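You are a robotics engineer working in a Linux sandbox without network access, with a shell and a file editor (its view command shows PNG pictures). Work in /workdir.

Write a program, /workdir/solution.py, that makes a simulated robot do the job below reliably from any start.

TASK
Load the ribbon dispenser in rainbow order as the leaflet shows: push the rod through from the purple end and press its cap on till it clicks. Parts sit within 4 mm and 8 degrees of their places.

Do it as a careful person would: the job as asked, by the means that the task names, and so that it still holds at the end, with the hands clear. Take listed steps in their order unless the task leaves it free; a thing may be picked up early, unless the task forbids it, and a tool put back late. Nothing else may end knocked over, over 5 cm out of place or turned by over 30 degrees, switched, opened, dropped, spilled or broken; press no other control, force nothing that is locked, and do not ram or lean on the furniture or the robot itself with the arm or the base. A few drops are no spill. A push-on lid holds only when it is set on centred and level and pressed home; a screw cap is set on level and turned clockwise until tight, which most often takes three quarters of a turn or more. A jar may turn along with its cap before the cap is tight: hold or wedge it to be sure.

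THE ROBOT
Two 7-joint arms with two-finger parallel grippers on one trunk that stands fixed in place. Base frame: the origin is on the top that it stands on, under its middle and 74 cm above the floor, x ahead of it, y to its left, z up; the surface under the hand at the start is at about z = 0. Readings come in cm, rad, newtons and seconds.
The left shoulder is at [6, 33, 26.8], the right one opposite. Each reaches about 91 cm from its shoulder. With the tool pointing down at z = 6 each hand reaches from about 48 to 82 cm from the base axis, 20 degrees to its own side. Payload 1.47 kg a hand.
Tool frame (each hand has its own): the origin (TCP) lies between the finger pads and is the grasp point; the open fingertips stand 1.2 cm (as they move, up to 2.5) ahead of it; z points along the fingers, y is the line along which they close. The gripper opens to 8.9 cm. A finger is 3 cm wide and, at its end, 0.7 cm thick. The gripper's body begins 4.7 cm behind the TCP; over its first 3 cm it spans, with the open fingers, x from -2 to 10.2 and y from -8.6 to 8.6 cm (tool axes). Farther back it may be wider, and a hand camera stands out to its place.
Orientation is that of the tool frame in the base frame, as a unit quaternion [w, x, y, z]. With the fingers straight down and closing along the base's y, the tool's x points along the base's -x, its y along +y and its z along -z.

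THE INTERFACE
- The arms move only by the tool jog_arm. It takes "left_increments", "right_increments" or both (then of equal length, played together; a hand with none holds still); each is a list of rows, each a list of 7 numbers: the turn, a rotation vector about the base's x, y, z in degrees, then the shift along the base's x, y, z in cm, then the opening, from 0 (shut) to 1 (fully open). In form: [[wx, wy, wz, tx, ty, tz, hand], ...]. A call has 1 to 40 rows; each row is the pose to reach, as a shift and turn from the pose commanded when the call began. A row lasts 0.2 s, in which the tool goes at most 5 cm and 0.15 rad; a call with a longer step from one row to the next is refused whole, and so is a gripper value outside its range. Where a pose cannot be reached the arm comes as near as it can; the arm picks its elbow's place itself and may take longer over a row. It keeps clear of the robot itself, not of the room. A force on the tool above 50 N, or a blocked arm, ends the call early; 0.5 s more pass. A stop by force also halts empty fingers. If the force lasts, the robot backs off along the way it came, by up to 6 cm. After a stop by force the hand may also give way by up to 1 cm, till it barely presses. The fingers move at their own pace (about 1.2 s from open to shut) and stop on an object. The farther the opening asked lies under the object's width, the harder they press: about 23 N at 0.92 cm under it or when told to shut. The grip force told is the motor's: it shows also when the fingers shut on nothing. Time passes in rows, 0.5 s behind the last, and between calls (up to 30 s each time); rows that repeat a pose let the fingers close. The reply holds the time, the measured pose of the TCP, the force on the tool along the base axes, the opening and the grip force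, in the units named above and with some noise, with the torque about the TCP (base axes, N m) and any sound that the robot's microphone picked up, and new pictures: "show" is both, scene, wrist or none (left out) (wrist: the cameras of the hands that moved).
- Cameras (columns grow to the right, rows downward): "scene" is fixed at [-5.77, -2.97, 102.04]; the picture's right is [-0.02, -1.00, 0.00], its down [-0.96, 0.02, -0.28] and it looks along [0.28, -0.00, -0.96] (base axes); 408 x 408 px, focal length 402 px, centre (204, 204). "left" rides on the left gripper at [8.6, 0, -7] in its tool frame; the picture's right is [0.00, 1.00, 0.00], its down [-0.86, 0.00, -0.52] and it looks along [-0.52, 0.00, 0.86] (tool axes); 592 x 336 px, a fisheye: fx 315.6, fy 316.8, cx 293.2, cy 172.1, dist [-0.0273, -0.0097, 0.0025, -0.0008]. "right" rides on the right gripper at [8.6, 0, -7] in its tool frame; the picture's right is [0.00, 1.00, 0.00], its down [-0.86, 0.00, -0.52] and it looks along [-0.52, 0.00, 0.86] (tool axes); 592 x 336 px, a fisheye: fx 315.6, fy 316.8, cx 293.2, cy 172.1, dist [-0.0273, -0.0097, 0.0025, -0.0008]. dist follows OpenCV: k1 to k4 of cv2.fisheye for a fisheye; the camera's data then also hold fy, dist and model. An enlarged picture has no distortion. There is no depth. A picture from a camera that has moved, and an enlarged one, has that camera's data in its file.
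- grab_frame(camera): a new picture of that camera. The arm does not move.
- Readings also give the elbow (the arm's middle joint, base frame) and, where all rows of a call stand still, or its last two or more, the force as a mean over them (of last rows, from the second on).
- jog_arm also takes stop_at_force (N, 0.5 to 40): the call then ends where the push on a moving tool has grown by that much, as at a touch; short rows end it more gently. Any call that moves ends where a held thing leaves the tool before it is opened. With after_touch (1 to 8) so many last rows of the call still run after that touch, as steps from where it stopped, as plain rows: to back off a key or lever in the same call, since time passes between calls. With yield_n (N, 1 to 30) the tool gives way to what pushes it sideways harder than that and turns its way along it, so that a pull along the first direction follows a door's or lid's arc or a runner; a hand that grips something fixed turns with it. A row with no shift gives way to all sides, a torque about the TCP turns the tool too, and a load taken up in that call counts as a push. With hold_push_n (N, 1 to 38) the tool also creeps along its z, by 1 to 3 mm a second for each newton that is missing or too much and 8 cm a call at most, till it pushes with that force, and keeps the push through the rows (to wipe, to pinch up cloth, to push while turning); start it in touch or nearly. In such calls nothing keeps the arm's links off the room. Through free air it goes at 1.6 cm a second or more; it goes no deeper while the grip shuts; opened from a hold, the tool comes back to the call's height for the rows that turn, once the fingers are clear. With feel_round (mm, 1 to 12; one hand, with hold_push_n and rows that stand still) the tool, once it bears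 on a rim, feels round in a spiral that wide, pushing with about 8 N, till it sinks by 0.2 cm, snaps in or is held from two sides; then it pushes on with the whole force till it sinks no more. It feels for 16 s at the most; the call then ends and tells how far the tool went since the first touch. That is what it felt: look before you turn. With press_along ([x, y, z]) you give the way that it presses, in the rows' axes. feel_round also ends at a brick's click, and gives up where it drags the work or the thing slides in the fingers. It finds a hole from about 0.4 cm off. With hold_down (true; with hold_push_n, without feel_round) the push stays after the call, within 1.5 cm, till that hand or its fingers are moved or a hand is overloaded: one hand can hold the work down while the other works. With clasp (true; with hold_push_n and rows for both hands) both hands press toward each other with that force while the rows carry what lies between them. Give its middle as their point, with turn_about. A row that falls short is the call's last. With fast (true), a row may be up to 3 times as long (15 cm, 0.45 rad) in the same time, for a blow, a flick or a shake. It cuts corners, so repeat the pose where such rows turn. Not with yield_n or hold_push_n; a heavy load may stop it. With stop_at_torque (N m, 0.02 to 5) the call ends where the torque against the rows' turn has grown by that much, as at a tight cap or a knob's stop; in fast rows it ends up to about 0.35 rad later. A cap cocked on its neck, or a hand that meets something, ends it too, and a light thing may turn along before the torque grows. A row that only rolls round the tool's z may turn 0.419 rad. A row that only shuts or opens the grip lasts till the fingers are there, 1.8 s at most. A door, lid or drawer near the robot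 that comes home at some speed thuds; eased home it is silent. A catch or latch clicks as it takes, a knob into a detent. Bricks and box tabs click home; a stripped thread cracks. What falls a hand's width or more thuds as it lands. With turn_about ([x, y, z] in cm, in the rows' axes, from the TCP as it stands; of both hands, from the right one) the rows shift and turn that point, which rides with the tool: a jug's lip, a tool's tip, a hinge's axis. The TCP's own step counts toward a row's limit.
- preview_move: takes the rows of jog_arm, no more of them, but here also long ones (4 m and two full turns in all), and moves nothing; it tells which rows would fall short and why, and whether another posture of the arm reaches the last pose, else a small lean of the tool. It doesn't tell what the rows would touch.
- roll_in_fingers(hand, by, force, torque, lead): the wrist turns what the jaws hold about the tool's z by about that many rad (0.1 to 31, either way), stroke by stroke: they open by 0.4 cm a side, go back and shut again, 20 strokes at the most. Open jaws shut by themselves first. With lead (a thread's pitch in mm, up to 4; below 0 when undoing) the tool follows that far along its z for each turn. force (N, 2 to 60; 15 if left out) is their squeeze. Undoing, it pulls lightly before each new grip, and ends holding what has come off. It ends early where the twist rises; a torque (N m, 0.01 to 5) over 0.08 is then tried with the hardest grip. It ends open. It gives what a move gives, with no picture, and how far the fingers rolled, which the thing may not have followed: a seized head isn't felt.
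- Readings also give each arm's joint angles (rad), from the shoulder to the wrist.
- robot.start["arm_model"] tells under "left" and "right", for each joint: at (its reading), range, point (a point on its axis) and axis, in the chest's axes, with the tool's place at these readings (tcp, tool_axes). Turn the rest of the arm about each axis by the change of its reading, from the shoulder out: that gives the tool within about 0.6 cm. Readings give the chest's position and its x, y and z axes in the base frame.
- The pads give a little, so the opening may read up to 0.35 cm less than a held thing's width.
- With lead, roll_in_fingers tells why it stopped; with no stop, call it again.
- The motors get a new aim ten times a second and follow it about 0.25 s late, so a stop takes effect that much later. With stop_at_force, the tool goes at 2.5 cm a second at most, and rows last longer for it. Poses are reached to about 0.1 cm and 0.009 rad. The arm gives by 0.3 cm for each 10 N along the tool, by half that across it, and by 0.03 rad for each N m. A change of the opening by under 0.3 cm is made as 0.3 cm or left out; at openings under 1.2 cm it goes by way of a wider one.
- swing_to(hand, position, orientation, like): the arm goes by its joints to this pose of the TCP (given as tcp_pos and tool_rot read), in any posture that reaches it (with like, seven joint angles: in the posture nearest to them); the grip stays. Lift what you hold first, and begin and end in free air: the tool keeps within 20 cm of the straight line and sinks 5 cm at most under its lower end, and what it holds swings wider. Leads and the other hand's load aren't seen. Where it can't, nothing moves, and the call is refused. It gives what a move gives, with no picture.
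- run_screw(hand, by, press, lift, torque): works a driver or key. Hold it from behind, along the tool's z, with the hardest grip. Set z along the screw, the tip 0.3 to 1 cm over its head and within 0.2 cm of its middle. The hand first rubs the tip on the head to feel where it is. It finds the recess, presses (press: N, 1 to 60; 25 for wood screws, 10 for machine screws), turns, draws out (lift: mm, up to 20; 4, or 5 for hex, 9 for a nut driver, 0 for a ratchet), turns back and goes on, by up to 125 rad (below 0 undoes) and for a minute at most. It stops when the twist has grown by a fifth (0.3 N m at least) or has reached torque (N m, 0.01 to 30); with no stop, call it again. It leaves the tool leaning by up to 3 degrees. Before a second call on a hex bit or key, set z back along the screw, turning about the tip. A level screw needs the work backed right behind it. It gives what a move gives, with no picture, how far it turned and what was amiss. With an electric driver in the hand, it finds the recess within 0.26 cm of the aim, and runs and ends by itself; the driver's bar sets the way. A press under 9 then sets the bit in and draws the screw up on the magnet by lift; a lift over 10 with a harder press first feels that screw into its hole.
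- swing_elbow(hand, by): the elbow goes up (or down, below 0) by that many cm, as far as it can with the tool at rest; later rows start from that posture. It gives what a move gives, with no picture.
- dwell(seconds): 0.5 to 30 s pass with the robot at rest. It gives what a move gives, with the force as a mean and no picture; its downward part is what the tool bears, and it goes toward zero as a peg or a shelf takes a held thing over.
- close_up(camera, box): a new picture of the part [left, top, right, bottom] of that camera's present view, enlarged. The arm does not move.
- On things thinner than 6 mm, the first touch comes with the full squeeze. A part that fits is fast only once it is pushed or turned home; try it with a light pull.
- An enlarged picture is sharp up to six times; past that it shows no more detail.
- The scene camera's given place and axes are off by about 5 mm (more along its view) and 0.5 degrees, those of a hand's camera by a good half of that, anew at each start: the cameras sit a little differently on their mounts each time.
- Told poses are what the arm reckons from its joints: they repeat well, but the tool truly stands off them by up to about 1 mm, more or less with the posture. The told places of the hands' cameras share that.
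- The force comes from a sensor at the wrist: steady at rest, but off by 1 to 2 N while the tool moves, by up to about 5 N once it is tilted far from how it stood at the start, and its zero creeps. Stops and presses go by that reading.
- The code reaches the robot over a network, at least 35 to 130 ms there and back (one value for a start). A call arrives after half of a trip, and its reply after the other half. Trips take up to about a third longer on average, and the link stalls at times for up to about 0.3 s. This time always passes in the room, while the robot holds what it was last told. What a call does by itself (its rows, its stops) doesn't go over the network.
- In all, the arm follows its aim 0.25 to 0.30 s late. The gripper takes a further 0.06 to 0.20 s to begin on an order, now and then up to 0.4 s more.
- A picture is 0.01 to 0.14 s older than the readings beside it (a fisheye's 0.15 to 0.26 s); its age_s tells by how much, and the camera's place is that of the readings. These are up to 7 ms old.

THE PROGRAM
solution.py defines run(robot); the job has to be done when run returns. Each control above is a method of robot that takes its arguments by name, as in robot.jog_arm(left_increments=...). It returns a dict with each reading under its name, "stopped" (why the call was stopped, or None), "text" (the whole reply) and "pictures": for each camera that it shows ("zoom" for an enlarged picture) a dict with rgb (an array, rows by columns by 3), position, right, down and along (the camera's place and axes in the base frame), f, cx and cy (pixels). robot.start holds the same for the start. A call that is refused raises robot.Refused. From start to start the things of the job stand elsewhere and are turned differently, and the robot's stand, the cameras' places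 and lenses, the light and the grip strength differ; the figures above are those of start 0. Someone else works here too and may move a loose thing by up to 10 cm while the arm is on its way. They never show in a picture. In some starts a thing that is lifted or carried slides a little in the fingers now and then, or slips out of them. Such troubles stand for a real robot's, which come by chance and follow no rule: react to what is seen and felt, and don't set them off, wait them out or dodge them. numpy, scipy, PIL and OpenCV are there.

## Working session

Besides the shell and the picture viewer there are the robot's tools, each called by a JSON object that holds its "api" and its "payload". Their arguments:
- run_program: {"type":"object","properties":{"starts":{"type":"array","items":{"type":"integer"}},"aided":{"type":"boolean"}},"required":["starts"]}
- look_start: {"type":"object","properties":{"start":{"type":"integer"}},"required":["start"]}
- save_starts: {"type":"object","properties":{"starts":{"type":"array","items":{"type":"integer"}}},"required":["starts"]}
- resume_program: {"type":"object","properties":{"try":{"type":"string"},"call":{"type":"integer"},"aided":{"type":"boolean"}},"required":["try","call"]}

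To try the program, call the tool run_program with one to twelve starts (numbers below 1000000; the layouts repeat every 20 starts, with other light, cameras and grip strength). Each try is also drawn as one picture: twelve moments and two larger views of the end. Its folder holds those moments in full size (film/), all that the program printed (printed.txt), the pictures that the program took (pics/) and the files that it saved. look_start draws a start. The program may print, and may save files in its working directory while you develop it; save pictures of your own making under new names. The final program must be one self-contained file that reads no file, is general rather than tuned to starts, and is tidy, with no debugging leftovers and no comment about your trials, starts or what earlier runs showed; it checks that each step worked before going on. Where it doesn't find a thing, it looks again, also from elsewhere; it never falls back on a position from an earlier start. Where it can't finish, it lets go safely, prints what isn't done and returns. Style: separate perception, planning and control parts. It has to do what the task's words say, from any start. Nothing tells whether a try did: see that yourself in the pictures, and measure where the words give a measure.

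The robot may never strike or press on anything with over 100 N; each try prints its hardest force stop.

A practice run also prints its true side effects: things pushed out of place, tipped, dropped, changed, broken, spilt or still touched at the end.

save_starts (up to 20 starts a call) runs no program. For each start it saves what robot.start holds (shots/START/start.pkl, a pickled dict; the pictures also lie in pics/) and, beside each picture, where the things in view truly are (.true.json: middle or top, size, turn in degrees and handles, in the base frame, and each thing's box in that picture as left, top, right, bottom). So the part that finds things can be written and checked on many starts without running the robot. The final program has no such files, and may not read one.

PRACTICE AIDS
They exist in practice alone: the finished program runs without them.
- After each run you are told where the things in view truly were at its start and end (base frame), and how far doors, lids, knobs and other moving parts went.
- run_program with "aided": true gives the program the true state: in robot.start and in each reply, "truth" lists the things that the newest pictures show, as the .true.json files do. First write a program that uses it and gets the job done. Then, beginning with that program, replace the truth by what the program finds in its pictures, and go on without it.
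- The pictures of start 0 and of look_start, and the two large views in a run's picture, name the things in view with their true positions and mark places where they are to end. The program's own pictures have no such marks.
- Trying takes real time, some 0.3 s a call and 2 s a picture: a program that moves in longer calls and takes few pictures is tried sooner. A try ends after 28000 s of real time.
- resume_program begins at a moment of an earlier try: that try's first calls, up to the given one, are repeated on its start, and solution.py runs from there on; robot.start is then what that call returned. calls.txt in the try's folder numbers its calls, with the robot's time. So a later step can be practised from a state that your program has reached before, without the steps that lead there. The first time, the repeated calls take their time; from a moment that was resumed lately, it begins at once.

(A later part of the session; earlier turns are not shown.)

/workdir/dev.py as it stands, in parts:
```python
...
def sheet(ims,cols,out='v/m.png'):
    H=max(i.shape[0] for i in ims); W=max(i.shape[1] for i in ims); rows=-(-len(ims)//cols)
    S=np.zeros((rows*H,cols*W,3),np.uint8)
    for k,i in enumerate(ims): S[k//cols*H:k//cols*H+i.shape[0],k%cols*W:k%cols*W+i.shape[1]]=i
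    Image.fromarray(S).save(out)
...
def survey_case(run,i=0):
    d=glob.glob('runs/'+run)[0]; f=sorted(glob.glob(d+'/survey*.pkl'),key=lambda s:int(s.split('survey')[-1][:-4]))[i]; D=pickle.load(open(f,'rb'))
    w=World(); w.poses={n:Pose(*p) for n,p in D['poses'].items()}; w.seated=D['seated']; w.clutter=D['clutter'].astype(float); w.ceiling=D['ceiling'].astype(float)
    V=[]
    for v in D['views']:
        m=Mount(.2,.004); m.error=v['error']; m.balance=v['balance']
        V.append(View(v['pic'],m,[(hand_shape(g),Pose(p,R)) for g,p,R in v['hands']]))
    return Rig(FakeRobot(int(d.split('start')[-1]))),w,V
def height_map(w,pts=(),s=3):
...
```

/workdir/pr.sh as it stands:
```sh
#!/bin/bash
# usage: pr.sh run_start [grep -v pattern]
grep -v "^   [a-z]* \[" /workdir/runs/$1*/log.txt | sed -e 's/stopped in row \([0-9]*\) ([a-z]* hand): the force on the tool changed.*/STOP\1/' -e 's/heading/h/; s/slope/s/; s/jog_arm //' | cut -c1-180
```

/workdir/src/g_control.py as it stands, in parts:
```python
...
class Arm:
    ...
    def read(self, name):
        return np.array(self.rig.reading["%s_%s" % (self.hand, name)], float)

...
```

```bash
cd /workdir && ./pr.sh 025_start1 | awk '/load_spool green/{c++} c>=1' | cut -c1-170 | grep -v "let_go" | head -120
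```

```text
#132 cpu77 load_spool green
#132 cpu78 approach green left c0.0 -> [55.31 -11.86 4.17] h 59.8 s 0.2
  fit049 #136 green [27.57 22.69 4.21] h 91.1 s -0.0 moved [0.05 0.07 0.19] sup [0.74] err [ 0.09 -0.07  0.01] -2.9
  fit050 #138 green [27.56 22.69 4.20] h 91.1 s -0.0 moved [-0.    0.01 -0.01] sup [0.73] err [ 0.09 -0.06 -0.  ] -2.9
   #140 t243 left p[27.55 22.15  5.41] f[ 0.4  0.3 -0.3] gap 7.03  
  fit051 #144 green [27.54 22.67 11.29] h 91.1 s 0.0 moved [-0.01 -0.    0.02] sup [0.87] err [ 0.07 -0.05 -0.01] -3.9
  fit052 #147 cradle [54.01 -14.09 -0.04] h 59.8 s 0.2 moved [ 0.    0.01 -0.04] sup [0.63] err [ 0.05 -0.08 -0.04] -0.2
  fit053 #149 green [55.29 -11.88 11.14] h 60.0 s -0.2 moved [-0.04 -0.03  0.85] sup [0.84] err [ 0.07 -0.07 -0.06] -67.0
Trouble: the green has slid in the fingers.
#149 cpu80 put_back left
#149 cpu80 lay_down left 
  fit054 #153 green [27.59 22.67 12.43] h 91.0 s 0.1 moved [0.03 0.01 0.26] sup [0.81] err [0.07 0.01 0.03] 1.0
   #154 t264 left p[27.53 22.18  5.12] f[ 0.2  0.3 -0.4] gap 5.29  
   #155 t266 left p[27.56 22.15  4.99] f[0.  0.4 0.4] gap 5.29 STOP4
  fit055 #158 green [27.58 22.68 4.19] h 91.0 s 0.0 moved [-0.01 -0.02 -0.01] sup [0.74] err [ 0.08 -0.08 -0.01] -1.0
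#184 cpu87 survey 6
  seated ('red', 'orange', 'blue') missing []
#184 cpu110 place_cradle 
#184 cpu110 load_spool green
#184 cpu110 approach green left c0.0 -> [55.27 -11.82 4.12] h 59.3 s 0.3
  fit056 #188 green [27.57 22.69 4.19] h 91.0 s -0.0 moved [ 0.08 -0.09  0.2 ] sup [0.75] err [ 0.09 -0.07 -0.01] -1.0
  fit057 #190 green [27.56 22.66 4.17] h 91.0 s -0.0 moved [-0.03  0.01 -0.02] sup [0.73] err [ 0.06 -0.06 -0.03] -1.0
   #192 t340 left p[27.58 22.17  5.42] f[0.3 0.1 0. ] gap 7.00  
  fit058 #196 green [27.55 22.67 11.24] h 91.1 s -0.0 moved [ 0.02 -0.   -0.02] sup [0.88] err [ 0.07 -0.05 -0.06] 9.1
  fit059 #199 cradle [54.04 -14.09 -0.04] h 59.8 s 0.2 moved [ 0.01 -0.1  -0.04] sup [0.61] err [ 0.07 -0.11 -0.04] -0.2
  fit060 #201 green [55.34 -11.89 10.41] h 59.8 s 0.3 moved [-0.05 -0.01  0.01] sup [0.87] err [ 0.02 -0.03 -0.09] -32.2
  fit061 #202 cradle [54.02 -14.10 -0.05] h 59.8 s 0.2 moved [-0.02  0.01 -0.05] sup [0.72] err [ 0.06 -0.1  -0.05] -0.2
   #204 t355 left p[ 55.09 -12.24   8.24] f[ 0.1  0.2 -0.1] gap 5.32  
   #206 t360 left p[ 55.1  -12.25   5.46] f[-0.1  0.2  0.4] gap 5.32 STOP16
  fit062 #209 cradle [54.04 -14.07 -0.04] h 59.8 s 0.1 moved [ 0.03 -0.   -0.04] sup [0.76] err [ 0.09 -0.1  -0.04] -0.2
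  fit063 #210 green [55.36 -11.79 4.16] h 59.8 s -0.1 moved [ 0.05  0.   -0.01] sup [0.7] err [ 0.04 -0.05 -0.04] 0.8
#210 cpu114 load_spool yellow
#210 cpu114 approach yellow left c0.0 -> [54.03 -14.08 4.16] h 59.8 s 0.1
  fit064 #214 yellow [27.84 7.08 4.19] h 91.0 s -0.1 moved [ 0.16 -0.08  0.21] sup [0.69] err [ 0.08 -0.04 -0.01] -0.0
  fit065 #216 yellow [27.84 7.09 4.24] h 91.0 s -0.1 moved [ 0.01 -0.    0.05] sup [0.68] err [ 0.09 -0.05  0.04] -0.0
   #218 t376 left p[27.83  7.1   5.66] f[0.  0.1 0.3] gap 7.03  
  fit066 #222 yellow [27.87 7.09 11.03] h 91.0 s 0.0 moved [ 0.02 -0.02 -0.08] sup [0.83] err [ 0.09 -0.07 -0.07] 0.0
  fit067 #225 cradle [54.02 -14.11 -0.12] h 59.8 s 0.0 moved [-0.04  0.   -0.12] sup [0.65] err [ 0.05 -0.1  -0.12] -0.2
  fit068 #227 yellow [53.98 -14.14 10.30] h 59.8 s 0.3 moved [0.01 0.   0.01] sup [0.85] err [ 0.09 -0.04 -0.1 ] -30.2
  fit069 #228 cradle [54.03 -14.08 -0.09] h 59.8 s 0.0 moved [ 0.03  0.   -0.09] sup [0.63] err [ 0.08 -0.1  -0.09] -0.2
   #230 t392 left p[ 54.01 -14.04   8.43] f[0.1 0.1 0.1] gap 5.32  
   #232 t395 left p[ 54.   -14.06   7.08] f[0.  0.1 0.1] gap 5.32  
  fit070 #235 cradle [54.00 -14.11 -0.02] h 59.8 s -0.1 moved [-0.04  0.01 -0.02] sup [0.68] err [ 0.05 -0.09 -0.02] -0.2
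  fit071 #236 yellow [53.98 -14.11 4.18] h 59.8 s 0.0 moved [-0.02  0.01 -0.  ] sup [0.78] err [ 0.03 -0.07 -0.02] 3.8
#236 cpu118 insert_rod 
#236 cpu123 approach rod right c0.5 -> [32.00 -2.00 1.25] h -90.0 s -2.9
  fit072 #243 rod [10.11 -2.70 1.84] h 66.6 s -1.3 moved [ 0.03 -0.08  0.07] sup [0.54] err [-0.1  -0.01 -0.34] 0.6
  fit073 #243 rod [10.13 -2.67 1.86] h 66.6 s -1.2 moved [-0.44 -0.08  0.09] sup [0.54] err [-0.07 -0.01 -0.3 ] 0.6
  fit074 #243 rod [10.10 -2.73 1.81] h 66.6 s -1.4 moved [ 0.49 -0.07  0.03] sup [0.54] err [-0.14 -0.01 -0.39] 0.6
  fit075 #243 rod [10.11 -2.71 1.83] h 66.6 s -1.3 moved [ 0.02 -0.67  0.06] sup [0.54] err [-0.11 -0.01 -0.35] 0.6
  fit076 #243 rod [10.11 -2.71 1.83] h 66.7 s -1.4 moved [0.02 0.52 0.06] sup [0.54] err [-0.11 -0.01 -0.36] 0.7
  fit077 #245 rod [10.21 -2.55 1.97] h 66.5 s -0.1 moved [ 0.19 -0.03  0.15] sup [0.47] err [ 0.07 -0.06 -0.05] 0.5
  fit078 #245 rod [10.23 -2.52 1.99] h 66.5 s -0.1 moved [-0.29 -0.03  0.17] sup [0.47] err [ 0.1  -0.06 -0.03] 0.5
  fit079 #245 rod [10.20 -2.58 1.95] h 66.5 s -0.1 moved [ 0.65 -0.03  0.12] sup [0.48] err [ 0.04 -0.06 -0.07] 0.5
  fit080 #245 rod [9.49 -2.49 1.54] h 67.1 s -1.9 moved [-0.04  0.06 -0.29] sup [0.06] err [-0.14  0.71 -0.73] 1.1
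  fit081 #245 rod [10.79 -2.99 1.71] h 67.5 s -1.2 moved [ 0.02 -0.14 -0.12] sup [0.04] err [-0.11 -0.62 -0.45] 1.5
   #247 t422 right p[12.87  3.53  4.26] f[0.  0.5 1. ] gap 2.44  
  fit082 #251 rod [10.33 -2.49 10.08] h 66.9 s 9.2 moved [ 0.07 -0.08 -0.14] sup [0.] err [ 0.14 -0.    0.64] -177.1
  fit083 #251 rod [10.31 -2.39 9.30] h 66.6 s 11.9 moved [ 0.21 -0.01 -0.32] sup [0.] err [0.1  0.03 0.22] -177.4
  fit084 #251 rod [10.35 -2.48 10.68] h 66.9 s 7.0 moved [ 0.04 -0.09 -0.14] sup [0.] err [ 0.2  -0.01  0.92] -177.1
  fit085 #251 rod [10.67 -1.65 9.77] h 66.8 s 11.0 moved [ 0.38 -0.05 -0.39] sup [0.] err [0.99 0.   0.41] -177.2
  fit086 #251 rod [10.05 -3.14 10.18] h 66.9 s 8.5 moved [-0.04 -0.08 -0.09] sup [0.] err [-0.56 -0.01  0.74] -177.1
Trouble: the rod is not as expected.
#251 cpu126 draw_out right
#251 cpu126 put_back right
#251 cpu126 lay_down right 
  fit087 #254 rod [10.33 -2.49 10.08] h 66.9 s 9.1 moved [ 0.08 -0.09 -0.11] sup [0.] err [0.22 0.03 0.61] -177.1
  fit088 #254 rod [10.29 -2.41 9.27] h 66.6 s 11.7 moved [ 0.19 -0.01 -0.32] sup [0.] err [0.15 0.07 0.15] -177.4
  fit089 #254 rod [10.33 -2.54 10.72] h 66.9 s 6.6 moved [-0.01 -0.11 -0.06] sup [0.] err [0.24 0.03 0.92] -177.1
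  fit090 #254 rod [10.67 -1.67 9.74] h 66.8 s 11.1 moved [ 0.37 -0.06 -0.39] sup [0.] err [1.06 0.04 0.38] -177.2
  fit091 #254 rod [10.11 -3.01 9.91] h 66.9 s 9.5 moved [ 0.12 -0.08 -0.33] sup [0.] err [-0.36  0.04  0.58] -177.1
   #255 t435 right p[12.85  3.5   5.11] f[-0.1  0.3  0.1] gap 0.81  
   #256 t438 right p[12.85  3.53  4.23] f[0.2 0.1 0.3] gap 0.81 STOP11
  fit092 #259 rod [10.21 -2.63 1.92] h 66.4 s -0.2 moved [-0.04 -0.03 -0.03] sup [0.55] err [ 0.05  0.03 -0.1 ] -179.6
#285 cpu132 survey 6
  seated ('red', 'orange', 'yellow', 'green', 'blue') missing []
#285 cpu155 place_cradle 
#285 cpu155 insert_rod 
#285 cpu161 approach rod right c0.7 -> [32.00 -2.00 1.25] h -90.0 s -2.9
  fit093 #289 rod [10.16 -2.71 1.89] h 66.4 s -0.5 moved [ 0.06 -0.06  0.08] sup [0.53] err [-0.05  0.04 -0.18] -179.6
  fit094 #289 rod [10.18 -2.68 1.92] h 66.4 s -0.4 moved [-0.41 -0.06  0.11] sup [0.52] err [-0.01  0.04 -0.14] -179.6
  fit095 #289 rod [10.15 -2.75 1.86] h 66.4 s -0.6 moved [ 0.53 -0.06  0.05] sup [0.53] err [-0.08  0.05 -0.22] -179.6
  fit096 #289 rod [10.16 -2.71 1.89] h 66.4 s -0.5 moved [ 0.06 -0.66  0.08] sup [0.53] err [-0.05  0.04 -0.18] -179.6
  fit097 #289 rod [10.16 -2.71 1.89] h 66.4 s -0.5 moved [0.06 0.54 0.08] sup [0.53] err [-0.05  0.04 -0.18] -179.6
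  fit098 #291 rod [10.21 -2.57 1.98] h 66.3 s 0.3 moved [0.18 0.01 0.12] sup [0.48] err [0.1  0.04 0.03] -179.7
  fit099 #291 rod [10.22 -2.54 2.00] h 66.3 s 0.3 moved [-0.28  0.01  0.14] sup [0.48] err [0.14 0.04 0.05] -179.7
  fit100 #291 rod [10.20 -2.60 1.96] h 66.3 s 0.3 moved [0.65 0.01 0.1 ] sup [0.48] err [0.07 0.04 0.  ] -179.7
  fit101 #291 rod [9.52 -2.44 1.74] h 66.6 s -0.7 moved [ 0.03  0.1  -0.12] sup [0.05] err [-0.05  0.76 -0.37] -179.4
  fit102 #291 rod [10.71 -3.06 1.85] h 67.0 s -0.6 moved [-0.07 -0.04 -0.01] sup [0.01] err [-0.15 -0.51 -0.23] -179.0
   #293 t521 right p[12.96  3.73  4.4 ] f[-0.4 -0.2 -0.2] gap 2.35  
  fit103 #297 rod [10.14 -2.79 10.05] h 66.2 s -0.9 moved [-0.14  0.01 -0.03] sup [0.4] err [-0.12  0.01 -0.17] 112.2
  fit104 #297 rod [10.03 -3.03 9.91] h 66.2 s -0.1 moved [-0.3   0.02  0.42] sup [0.32] err [-0.39  0.01 -0.2 ] 112.2
  fit105 #297 rod [10.21 -2.62 10.14] h 66.2 s -1.0 moved [-0.06  0.02 -0.54] sup [0.39] err [ 0.06  0.01 -0.1 ] 112.2
  fit106 #297 rod [10.21 -2.62 10.14] h 66.2 s -1.0 moved [-0.55  0.02  0.15] sup [0.39] err [ 0.06  0.01 -0.1 ] 112.2
  fit107 #297 rod [10.07 -2.96 9.97] h 66.2 s -0.6 moved [ 0.27  0.01 -0.22] sup [0.35] err [-0.31  0.01 -0.21] 112.2
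#297 cpu163 lay_down right 
  fit108 #300 rod [31.93 -1.99 10.24] h -89.6 s -1.9 moved [ 0.02 -0.03  0.01] sup [0.65] err [-0.06 -0.12 -0.13] 6.4
   #301 t536 right p[32.01 -9.16  4.18] f[-0.3 -0.1  0.3] gap 0.81  
   #302 t539 right p[32.05 -9.15  3.18] f[-1.3 -0.4  3. ] gap 0.81  
  fit109 #305 rod [32.03 -2.08 1.15] h -90.0 s -2.9 moved [ 0.08  0.03 -0.1 ] sup [0.84] err [ 0.03 -0.06 -0.16] 0.0
#305 cpu165 approach rod left c0.0 -> [67.12 8.21 4.07] h -120.6 s 0.0
  fit110 #311 rod [32.20 -2.11 1.16] h -90.0 s -2.6 moved [0.03 0.17 0.02] sup [0.87] err [ 0.05  0.1  -0.1 ] -0.0
  fit111 #313 rod [32.16 -2.11 1.18] h -90.1 s -3.0 moved [ 0.01 -0.04  0.01] sup [0.94] err [ 0.06  0.05 -0.14] -0.1
   #315 t559 left p[32.14 -1.57  3.04] f[-0.1 -0.7  0.4] gap 4.00  
  fit112 #319 rod [32.19 -2.11 10.70] h -89.9 s -2.9 moved [-0.02 -0.01  0.05] sup [0.89] err [ 0.05 -0.   -0.09] -3.9
   #320 t567 swing_to left p[64.11  6.09 12.97] f[-5.1 -0.8  1.7] gap 2.41 stopped (left hand): the force on the tool passed its limit at 50 N (the reading 
Trouble: the left hand was stopped (left hand): the force on the tool passed its limit at 50 N (the readings are from after the stop); the commanded pose is now the measu
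#320 cpu167 draw_out left
#320 cpu167 put_back left
#320 cpu167 lay_down left 
  fit113 #323 rod [32.19 -2.16 10.67] h -90.2 s -3.2 moved [ 0.04  0.03 -0.  ] sup [0.88] err [ 0.    0.06 -0.07] -3.2
   #324 t576 left p[32.12 -1.51  3.76] f[-0.3 -0.5  0.3] gap 2.41  
   #325 t578 left p[32.18 -1.58  3.02] f[ 0.2 -0.5  0.7] gap 2.41 STOP12
  fit114 #328 rod [32.26 -2.18 1.17] h -90.2 s -2.6 moved [ 0.07  0.1  -0.  ] sup [0.87] err [ 0.03  0.04 -0.09] -0.2
#354 cpu173 survey 6
  seated ('red', 'orange', 'yellow', 'green', 'blue') missing []
#354 cpu196 place_cradle 
#354 cpu196 insert_rod 
#354 cpu196 approach rod left c0.0 -> [67.20 8.18 4.01] h -120.7 s 0.1
  fit115 #358 rod [32.25 -2.15 1.19] h -90.1 s -2.6 moved [-0.06  0.01  0.1 ] sup [0.89] err [-0.    0.03 -0.08] -0.1
```

View /workdir/runs/025_start1/film.png

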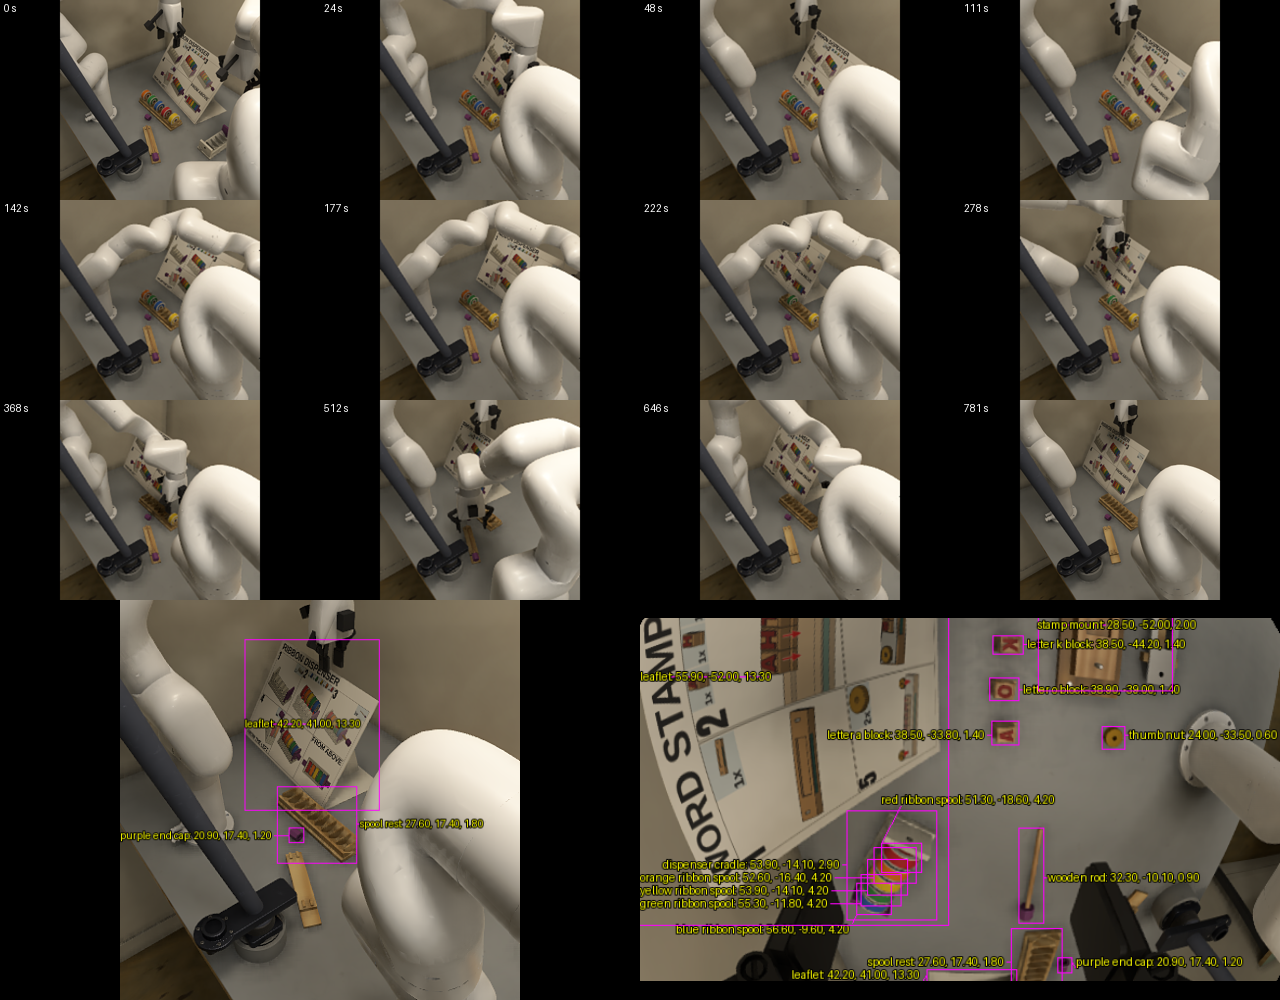

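```bash
cd /workdir && ./pr.sh 025_start1 | head -14 | cut -c1-150; ls runs/025_start1/film; cat > p4.py <<'EOF'
exec(open('p1.py').read().split("if __name__")[0])
ims=[]
for i in (0,1):
    rig,w,V=survey_case('025_start1',i); ims.append(height_map(w,s=3))
rig,w,V=survey_case('025_start6',0); ims.append(height_map(w,s=3))
ims.append(np.array(Image.open('shots/6/pics/000_scene.png').convert('RGB')))
sheet(ims,2)
fs=sorted(glob.glob('runs/025_start1/film/*'))
sheet([np.array(Image.open(f).convert('RGB').resize((400,400))) for f in fs[3:9]],3,'v/m2.png')
EOF
python3 p4.py
```

```text
#32 cpu7 survey 6
  seated () missing []
#32 cpu32 place_cradle 
#32 cpu57 approach cradle right c0.0 -> [54.00 -14.00 0.00] h 60.0 s 0.0
  fit000 #36 cradle [34.53 -12.42 -0.01] h -1.3 s 0.1 moved [-0.03 -0.06 -0.01] sup [0.51] err [ 0.03 -0.02 -0.01] -0.3
  fit001 #36 cradle [34.53 -12.42 -0.01] h -1.3 s 0.1 moved [-0.53 -0.06 -0.01] sup [0.52] err [ 0.03 -0.02 -0.01] -0.3
  fit002 #36 cradle [34.48 -12.31 -0.05] h -2.6 s 0.0 moved [ 0.41  0.04 -0.05] sup [0.22] err [-0.02  0.09 -0.05] -1.6
  fit003 #36 cradle [34.53 -12.42 -0.01] h -1.3 s 0.1 moved [-0.03 -0.66 -0.01] sup [0.51] err [ 0.03 -0.02 -0.01] -0.3
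  fit004 #36 cradle [34.51 -12.92 -0.03] h -1.3 s 0.0 moved [-0.04  0.03 -0.03] sup [0.28] err [ 0.02 -0.52 -0.03] -0.3
  fit005 #38 cradle [34.55 -12.41 -0.01] h -1.3 s 0.1 moved [ 0.02  0.01 -0.01] sup [0.49] err [ 0.05 -0.01 -0.01] -0.3
  fit006 #38 cradle [34.98 -12.42 0.00] h -1.2 s 0.0 moved [-0.06  0.01  0.  ] sup [0.12] err [ 0.47 -0.01  0.  ] -0.2
  fit007 #38 cradle [34.23 -12.40 0.01] h -1.2 s 0.0 moved [0.19 0.01 0.01] sup [0.17] err [-0.27 -0.01  0.01] -0.2
  fit008 #38 cradle [34.56 -11.91 -0.00] h -1.2 s 0.1 moved [ 0.02 -0.09 -0.  ] sup [0.28] err [ 0.05  0.49 -0.  ] -0.2
  fit009 #38 cradle [34.51 -13.14 -0.02] h -1.3 s -0.0 moved [-0.   -0.12 -0.02] sup [0.27] err [ 0.03 -0.74 -0.02] -0.3
00_0s.png
01_24s.png
02_48s.png
03_111s.png
04_142s.png
05_177s.png
06_222s.png
07_278s.png
08_368s.png
09_512s.png
10_646s.png
11_781s.png
```

View /workdir/v/m.png

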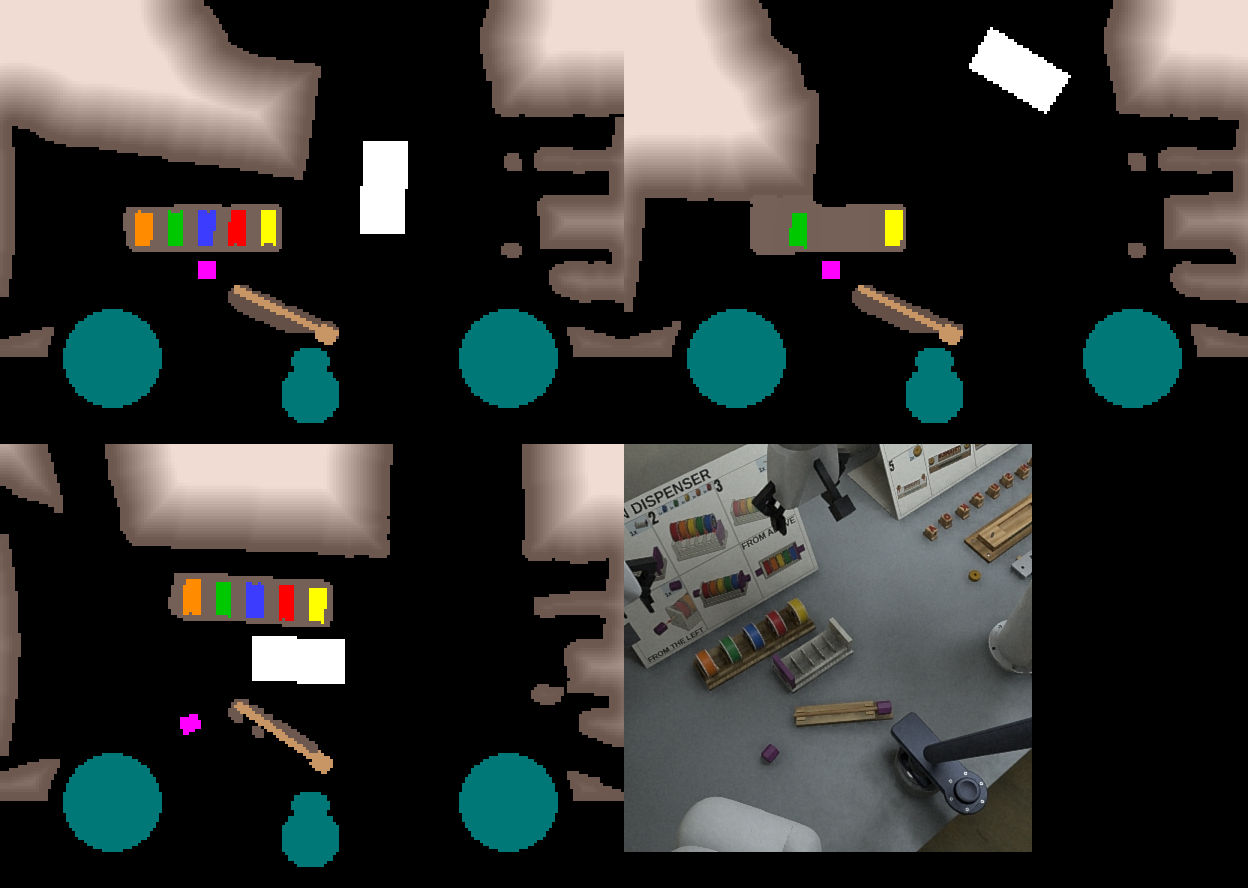

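View /workdir/v/m2.png

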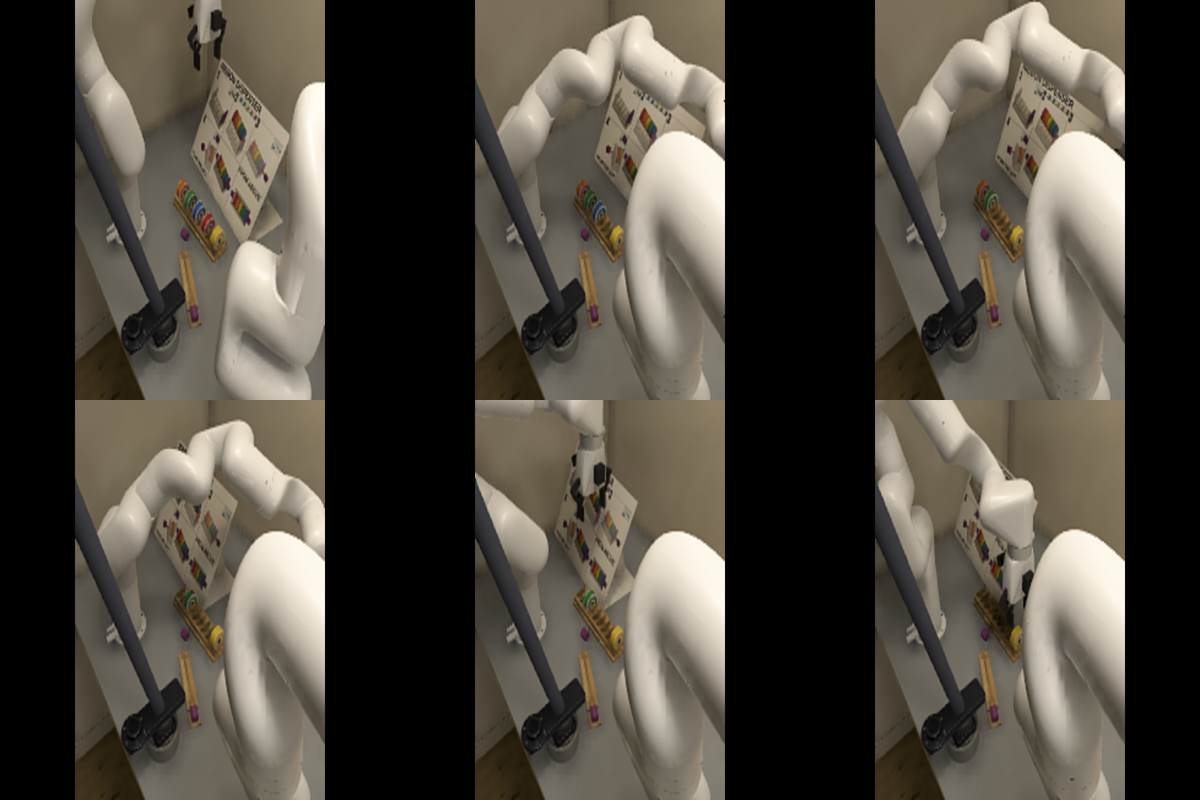

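```bash
cd /workdir && ./pr.sh 025_start5 | awk '/insert_rod/{c++} c>=1' | cut -c1-170 | grep -v "let_go" | sed -n '18,75p'; ./pr.sh 025_start9 | awk '/press_cap/{c++} c>=1' | cut -c1-170 | head -40
```

```text
  fit063 #212 rod [20.04 -4.10 1.26] h -90.4 s -3.1 moved [ 0.01 -0.    0.07] sup [0.91] err [ 0.04 -0.01 -0.07] -0.4
   #214 t336 left p[20.04 -3.58  3.05] f[0.  0.1 0.3] gap 4.03  
  fit064 #218 rod [20.04 -4.10 10.73] h -90.7 s -2.9 moved [0.03 0.05 0.  ] sup [0.83] err [0.04 0.05 0.02] 3.3
  fit065 #221 rod [33.79 15.67 10.79] h -89.7 s -2.6 moved [-0.   -0.02  0.04] sup [0.92] err [-0.03  0.03 -0.07] 7.3
  fit066 #224 cradle [33.97 -10.13 -0.02] h 90.4 s 0.2 moved [ 0.09 -0.02 -0.02] sup [0.73] err [-0.04 -0.07 -0.02] 0.4
   #226 t355 left p[33.73 16.39  5.97] f[0.2 0.1 0. ] gap 2.39  
  fit067 #232 cradle [33.95 -10.14 0.02] h 90.3 s 0.0 moved [-0.02  0.02  0.02] sup [0.73 0.6 ] err [-0.05 -0.05  0.02] 0.3
  like red [0.89]
  like orange [0.78]
  like yellow [0.77]
  like green [0.71]
  like blue [0.74]
  fit069 #232 rod [33.87 15.70 4.28] h -90.1 s -1.3 moved [ 0.01  0.09 -0.02] sup [0.45 0.77] err [ 0.05  0.05 -0.2 ] 21.9
  fit071 #232 rod [33.86 15.71 4.25] h -89.6 s -0.3 moved [-0.02  0.08  0.55] sup [0.65 0.83] err [ 0.04  0.11 -0.09] 22.4
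  fit073 #237 cradle [33.97 -10.14 -0.02] h 90.3 s -0.1 moved [ 0.   -0.02 -0.02] sup [0.8] err [-0.04 -0.07 -0.02] 0.3
   #240 t374 right p[ 34.   -19.78   5.08] f[ 0.2 -0.3 -0.5] gap 2.99  
   #241 t376 right p[ 34.03 -19.1    5.07] f[ 0.   0.  -0.6] gap 2.99  
   #242 t384 left p[33.82 -1.22  5.9 ] f[-0.1  6.4 -0.1] gap 2.39  
  fit074 #247 cradle [33.93 -10.36 -0.01] h 90.0 s -0.2 moved [-0.22  0.04 -0.01] sup [0.24] err [ 0.45 -0.13 -0.01] 0.0
  fit075 #247 cradle [33.99 -9.84 0.02] h 90.2 s 0.1 moved [-0.19 -0.02  0.02] sup [0.09] err [ 0.96 -0.19  0.02] 0.2
  fit076 #247 cradle [33.86 -10.68 -0.02] h 90.2 s 0.4 moved [-0.03  0.11 -0.02] sup [0.76] err [ 0.1  -0.06 -0.02] 0.2
  fit077 #248 rod [33.83 -2.13 4.07] h -89.9 s -0.1 moved [-0.02  0.   -0.17] sup [0.92] err [-0.02  0.05 -0.05] 89.1
#248 cpu101 press_cap 
#248 cpu101 approach cap right c0.0 -> [33.91 -22.25 4.11] h 90.2 s 0.4
  fit078 #254 cap [26.79 6.76 1.17] h -94.8 s -0.3 moved [0.05 0.02 0.26] sup [0.76] err [ 0.04 -0.01 -0.03] 0.2 end -1 0.85
  fit079 #256 cap [26.81 6.79 1.14] h -92.5 s -0.2 moved [-0.03  0.02 -0.03] sup [0.] err [-5.79  4.46 -0.08] 25.5 end -1 0.92
  fit080 #256 cap [26.75 6.20 1.14] h -96.9 s -0.2 moved [ 0.06  0.01 -0.03] sup [0.] err [-5.53  4.01 -0.08] 21.1 end -1 0.90
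  fit081 #256 cap [26.83 7.34 1.30] h -93.3 s -0.1 moved [-0.09 -0.    0.12] sup [0.] err [-6.41  4.37  0.08] 24.7 end -1 0.93
  fit082 #256 cap [27.37 6.75 1.17] h -95.1 s -0.3 moved [-0.04 -0.02 -0.  ] sup [0.] err [-5.99  4.76 -0.06] 22.9 end -1 0.92
  fit083 #256 cap [26.20 6.81 1.11] h -96.7 s -0.3 moved [ 0.    0.01 -0.06] sup [0.] err [-6.05  3.41 -0.12] 21.3 end -1 0.94
Trouble: the cap is not as expected.
#283 cpu107 survey 6
  seated ('red', 'orange', 'yellow', 'green', 'blue', 'rod') missing []
#283 cpu148 place_cradle 
#283 cpu148 press_cap 
#283 cpu148 approach cap right c0.0 -> [33.91 -22.32 4.04] h 90.2 s 0.0
  fit084 #287 cap [21.31 0.09 1.16] h -98.2 s -0.2 moved [0.02 0.01 0.21] sup [0.78] err [ 0.01  0.01 -0.04] -1.2 end -1 0.82
  fit085 #289 cap [21.33 0.07 1.17] h -98.2 s -0.2 moved [0.02 0.02 0.01] sup [0.76] err [ 0.02  0.04 -0.03] -1.2 end -1 0.79
   #291 t484 right p[21.38  0.7   2.96] f[ 0.  -0.1 -0.4] gap 3.95  
  fit086 #295 cap [21.31 0.06 10.75] h -98.1 s 2.1 moved [ 0.02 -0.01  0.07] sup [0.79] err [ 0.04  0.01 -0.05] 1.9 end -1 0.88
  fit087 #301 cradle [33.85 -10.64 0.01] h 90.2 s 0.0 moved [0.13 0.01 0.01] sup [0.79] err [ 0.16 -0.05  0.01] 0.2
   #304 t506 left p[33.81  1.88  5.75] f[ 0.3 -0.1  0.1] gap 0.00  
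   #305 t508 left p[33.84  0.86  5.73] f[ 0.4 -0.3 -0.4] gap 0.00  
  fit088 #306 cradle [33.89 -10.87 0.04] h 90.5 s -0.2 moved [-0.24 -0.04  0.04] sup [0.81] err [-0.06 -0.09  0.04] 0.5
   #308 t513 right p[ 33.95 -22.99   6.03] f[ 0.   0.  -0.2] gap 2.39  
  fit089 #309 cap [33.95 -22.50 4.28] h 90.3 s -0.5 moved [-0.08  0.01  0.  ] sup [0.74] err [ 0.   -0.05 -0.02] 162.3 end -1 0.90
   #311 t519 right p[ 33.94 -19.89   6.04] f[ 0.2 -0.1 -0.2] gap 2.39  
   #312 both [33.82  0.81  5.72] f[0.4 2.7 0.5] [ 33.92 -19.84   5.99] f[-0.1 -3.3 -0.5]  
   #313 both [33.82  0.81  5.7 ] f[0.8 4.7 1.2] [ 33.88 -19.84   5.97] f[ 0.  -5.9 -0.2]  
   #314 both [33.83  0.81  5.67] f[0.3 7.4 2. ] [ 33.88 -19.82   5.97] f[-0.3 -8.1 -0.2]  
   #315 both [33.85  0.72  5.67] f[0.  9.7 1.7] [ 33.86 -19.77   5.94] f[  0.6 -11.6   0.3] {'heard': 'snap'} 
   #316 both [33.84  0.72  5.65] f[0.3 1.6 0.1] [ 33.86 -19.8    5.93] f[ 0.3 -1.4 -0.7]  
  fit090 #322 cradle [33.88 -10.83 0.00] h 90.4 s -0.3 moved [0.05 0.01 0.  ] sup [0.8] err [-0.01 -0.08  0.  ] 0.4
  fit091 #323 cap [33.92 -19.32 4.13] h 90.3 s -0.1 moved [ 0.03  0.03 -0.13] sup [0.85] err [-0.02 -0.02  0.03] -90.7 end -1 0.97
  fit092 #324 cradle [33.84 -10.67 -0.02] h 90.2 s 0.2 moved [ 0.15  0.04 -0.02] sup [0.78] err [ 0.12 -0.04 -0.02] 0.2
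  fit093 #325 rod [33.81 -2.00 4.06] h -89.9 s -0.0 moved [-0.13 -0.   -0.14] sup [0.92] err [-0.05  0.02 -0.04] -95.9
The dispenser is loaded.
#264 cpu140 press_cap 
#264 cpu142 approach cap left c0.9 -> [16.00 -12.00 1.21] h 90.0 s 0.0
  fit063 #270 cap [13.89 24.78 1.11] h -107.0 s 0.2 moved [ 0.22  0.05 -0.14] sup [0.94] err [-0.01  0.09 -0.09] 0.0 end 0 1.00
  fit064 #272 cap [13.85 24.80 1.13] h -106.8 s 0.2 moved [-0.   -0.04  0.02] sup [0.69] err [-0.01  0.04 -0.07] 0.2 end 0 1.00
   #274 t469 left p[14.82 24.49  3.17] f[-0.3  0.1  0.5] gap 4.19  
  fit065 #278 cap [13.90 24.83 10.50] h -106.6 s 0.2 moved [-0.03  0.01  0.01] sup [0.55] err [-0.03 -0.01 -0.1 ] -70.6 end 0 1.00
  fit066 #278 cap [14.02 24.78 10.24] h -106.5 s 0.3 moved [-0.02  0.39  0.3 ] sup [0.34] err [-0.02  0.12 -0.36] -70.5 end 0 1.00
  fit067 #278 cap [13.90 24.83 10.50] h -106.6 s 0.2 moved [-0.03 -0.24 -0.53] sup [0.55] err [-0.03 -0.01 -0.1 ] -70.6 end 0 1.00
  fit068 #278 cap [14.35 24.67 10.35] h -106.8 s 0.1 moved [-0.01 -0.05  0.12] sup [0.39] err [-0.    0.47 -0.25] -70.8 end 0 1.00
  fit069 #278 cap [13.90 24.83 10.50] h -106.6 s 0.2 moved [-0.03  0.56 -0.24] sup [0.55] err [-0.03 -0.01 -0.1 ] -70.6 end 0 1.00
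#278 cpu144 lay_down left 
  fit070 #281 cap [15.61 -12.02 10.35] h 89.7 s 0.0 moved [-0.02  0.39 -0.08] sup [0.35] err [-0.02  0.39 -0.25] -143.3 end 0 1.00
  fit071 #281 cap [15.62 -12.03 10.29] h 89.6 s -0.1 moved [-0.03  0.64  0.41] sup [0.33] err [-0.03  0.38 -0.31] -143.4 end 0 1.00
  fit072 #281 cap [15.87 -12.06 10.90] h 88.5 s -0.5 moved [-0.06 -0.12 -0.07] sup [0.41] err [-0.06  0.13  0.3 ] -144.5 end 0 1.00
  fit073 #281 cap [15.50 -12.03 10.32] h 89.6 s -0.2 moved [-0.02 -0.04  0.15] sup [0.3] err [-0.03  0.5  -0.28] -143.4 end 0 1.00
  fit074 #281 cap [16.04 -12.06 10.82] h 89.2 s -0.3 moved [-0.06  0.5   0.14] sup [0.39] err [-0.06 -0.05  0.22] -143.8 end 0 1.00
   #282 t485 left p[ 15.31 -11.94   3.6 ] f[-0.1  0.1 -0.1] gap 2.59  
   #283 t487 left p[ 15.3  -11.96   3.26] f[-0.4  0.1  0.4] gap 2.59 STOP6
#283 cpu146 let_go left
  fit075 #286 cap [15.95 -11.96 1.09] h 91.1 s 0.2 moved [ 0.04  0.05 -0.12] sup [0.7] err [ 0.04  0.05 -0.11] 23.1 end 0 1.00
#286 cpu147 approach cap right c0.0 -> [26.99 -23.27 4.07] h 75.2 s 0.3
  fit076 #293 cap [15.99 -11.95 1.16] h 91.1 s 0.2 moved [ 0.01 -0.04  0.07] sup [0.86] err [ 0.05  0.01 -0.04] 23.1 end -1 0.84
  fit077 #295 cap [16.00 -11.97 1.21] h 91.1 s 0.3 moved [-0.02 -0.01  0.05] sup [0.89] err [ 0.03 -0.    0.01] 23.1 end -1 0.84
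   #297 t509 right p[ 15.96 -12.66   3.04] f[ 0.4  0.  -0.4] gap 4.03  
  fit078 #301 cap [16.02 -11.98 10.71] h 90.7 s 0.2 moved [-0.04  0.   -0.02] sup [0.8] err [ 0.02 -0.02  0.01] -94.3 end -1 0.86
  fit079 #307 cradle [29.95 -12.09 -0.06] h 75.2 s 0.1 moved [-0.01 -0.01 -0.06] sup [0.85] err [ 0.09  0.09 -0.06] 0.2
   #310 t530 left p[33.12  0.02  5.67] f[-0.4  0.   0.2] gap 0.00  
   #311 t532 left p[32.84 -1.04  5.69] f[-0.4  0.2  0.2] gap 0.00  
  fit080 #312 cradle [30.00 -12.20 0.04] h 75.2 s 0.3 moved [-0.09 -0.08  0.04] sup [0.89] err [-0.01 -0.    0.04] 0.2
   #314 t538 right p[ 26.81 -24.07   6.1 ] f[ 0.4  0.2 -0.5] gap 2.40  
  fit081 #315 cap [27.00 -23.43 4.27] h 75.3 s 0.2 moved [ 0.01 -0.    0.03] sup [0.89] err [-0.03 -0.01 -0.03] -106.7 end -1 0.89
   #317 t544 right p[ 27.6  -21.16   6.06] f[ 0.3 -0.8 -0.4] gap 2.40  
   #318 both [32.87 -0.98  5.66] f[-0.3  4.6  2.1] [ 27.55 -21.14   6.02] f[-1.  -6.6  1.3]  
   #319 both [32.87 -0.99  5.66] f[0.8 6.8 2.8] [ 27.51 -21.13   5.97] f[-0.2 -9.8  0.8]  
   #320 both [32.88 -0.99  5.66] f[1.2 8.7 3.2] [ 27.48 -21.09   5.93] f[ -1.9 -15.3   3. ]  
   #321 both [32.9  -1.    5.66] f[ 0.9 12.4  4.8] [ 27.48 -21.06   5.9 ] f[ -3.3 -17.6   4.7]  
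   #322 both [32.88 -1.08  5.66] f[ 2.  13.9  5.1] [ 27.51 -21.03   5.93] f[ -2.7 -20.9   5.6] {'heard': 'snap'} 
   #323 both [32.91 -1.06  5.66] f[-0.3  3.1  1.2] [ 27.49 -21.04   5.91] f[ 1.5 -4.1  0. ]  
#324 cpu151 let_go right
  fit082 #329 cradle [29.95 -12.18 0.07] h 74.9 s 0.2 moved [0.   0.06 0.07] sup [0.83] err [-0.07 -0.07  0.07] -0.1
```

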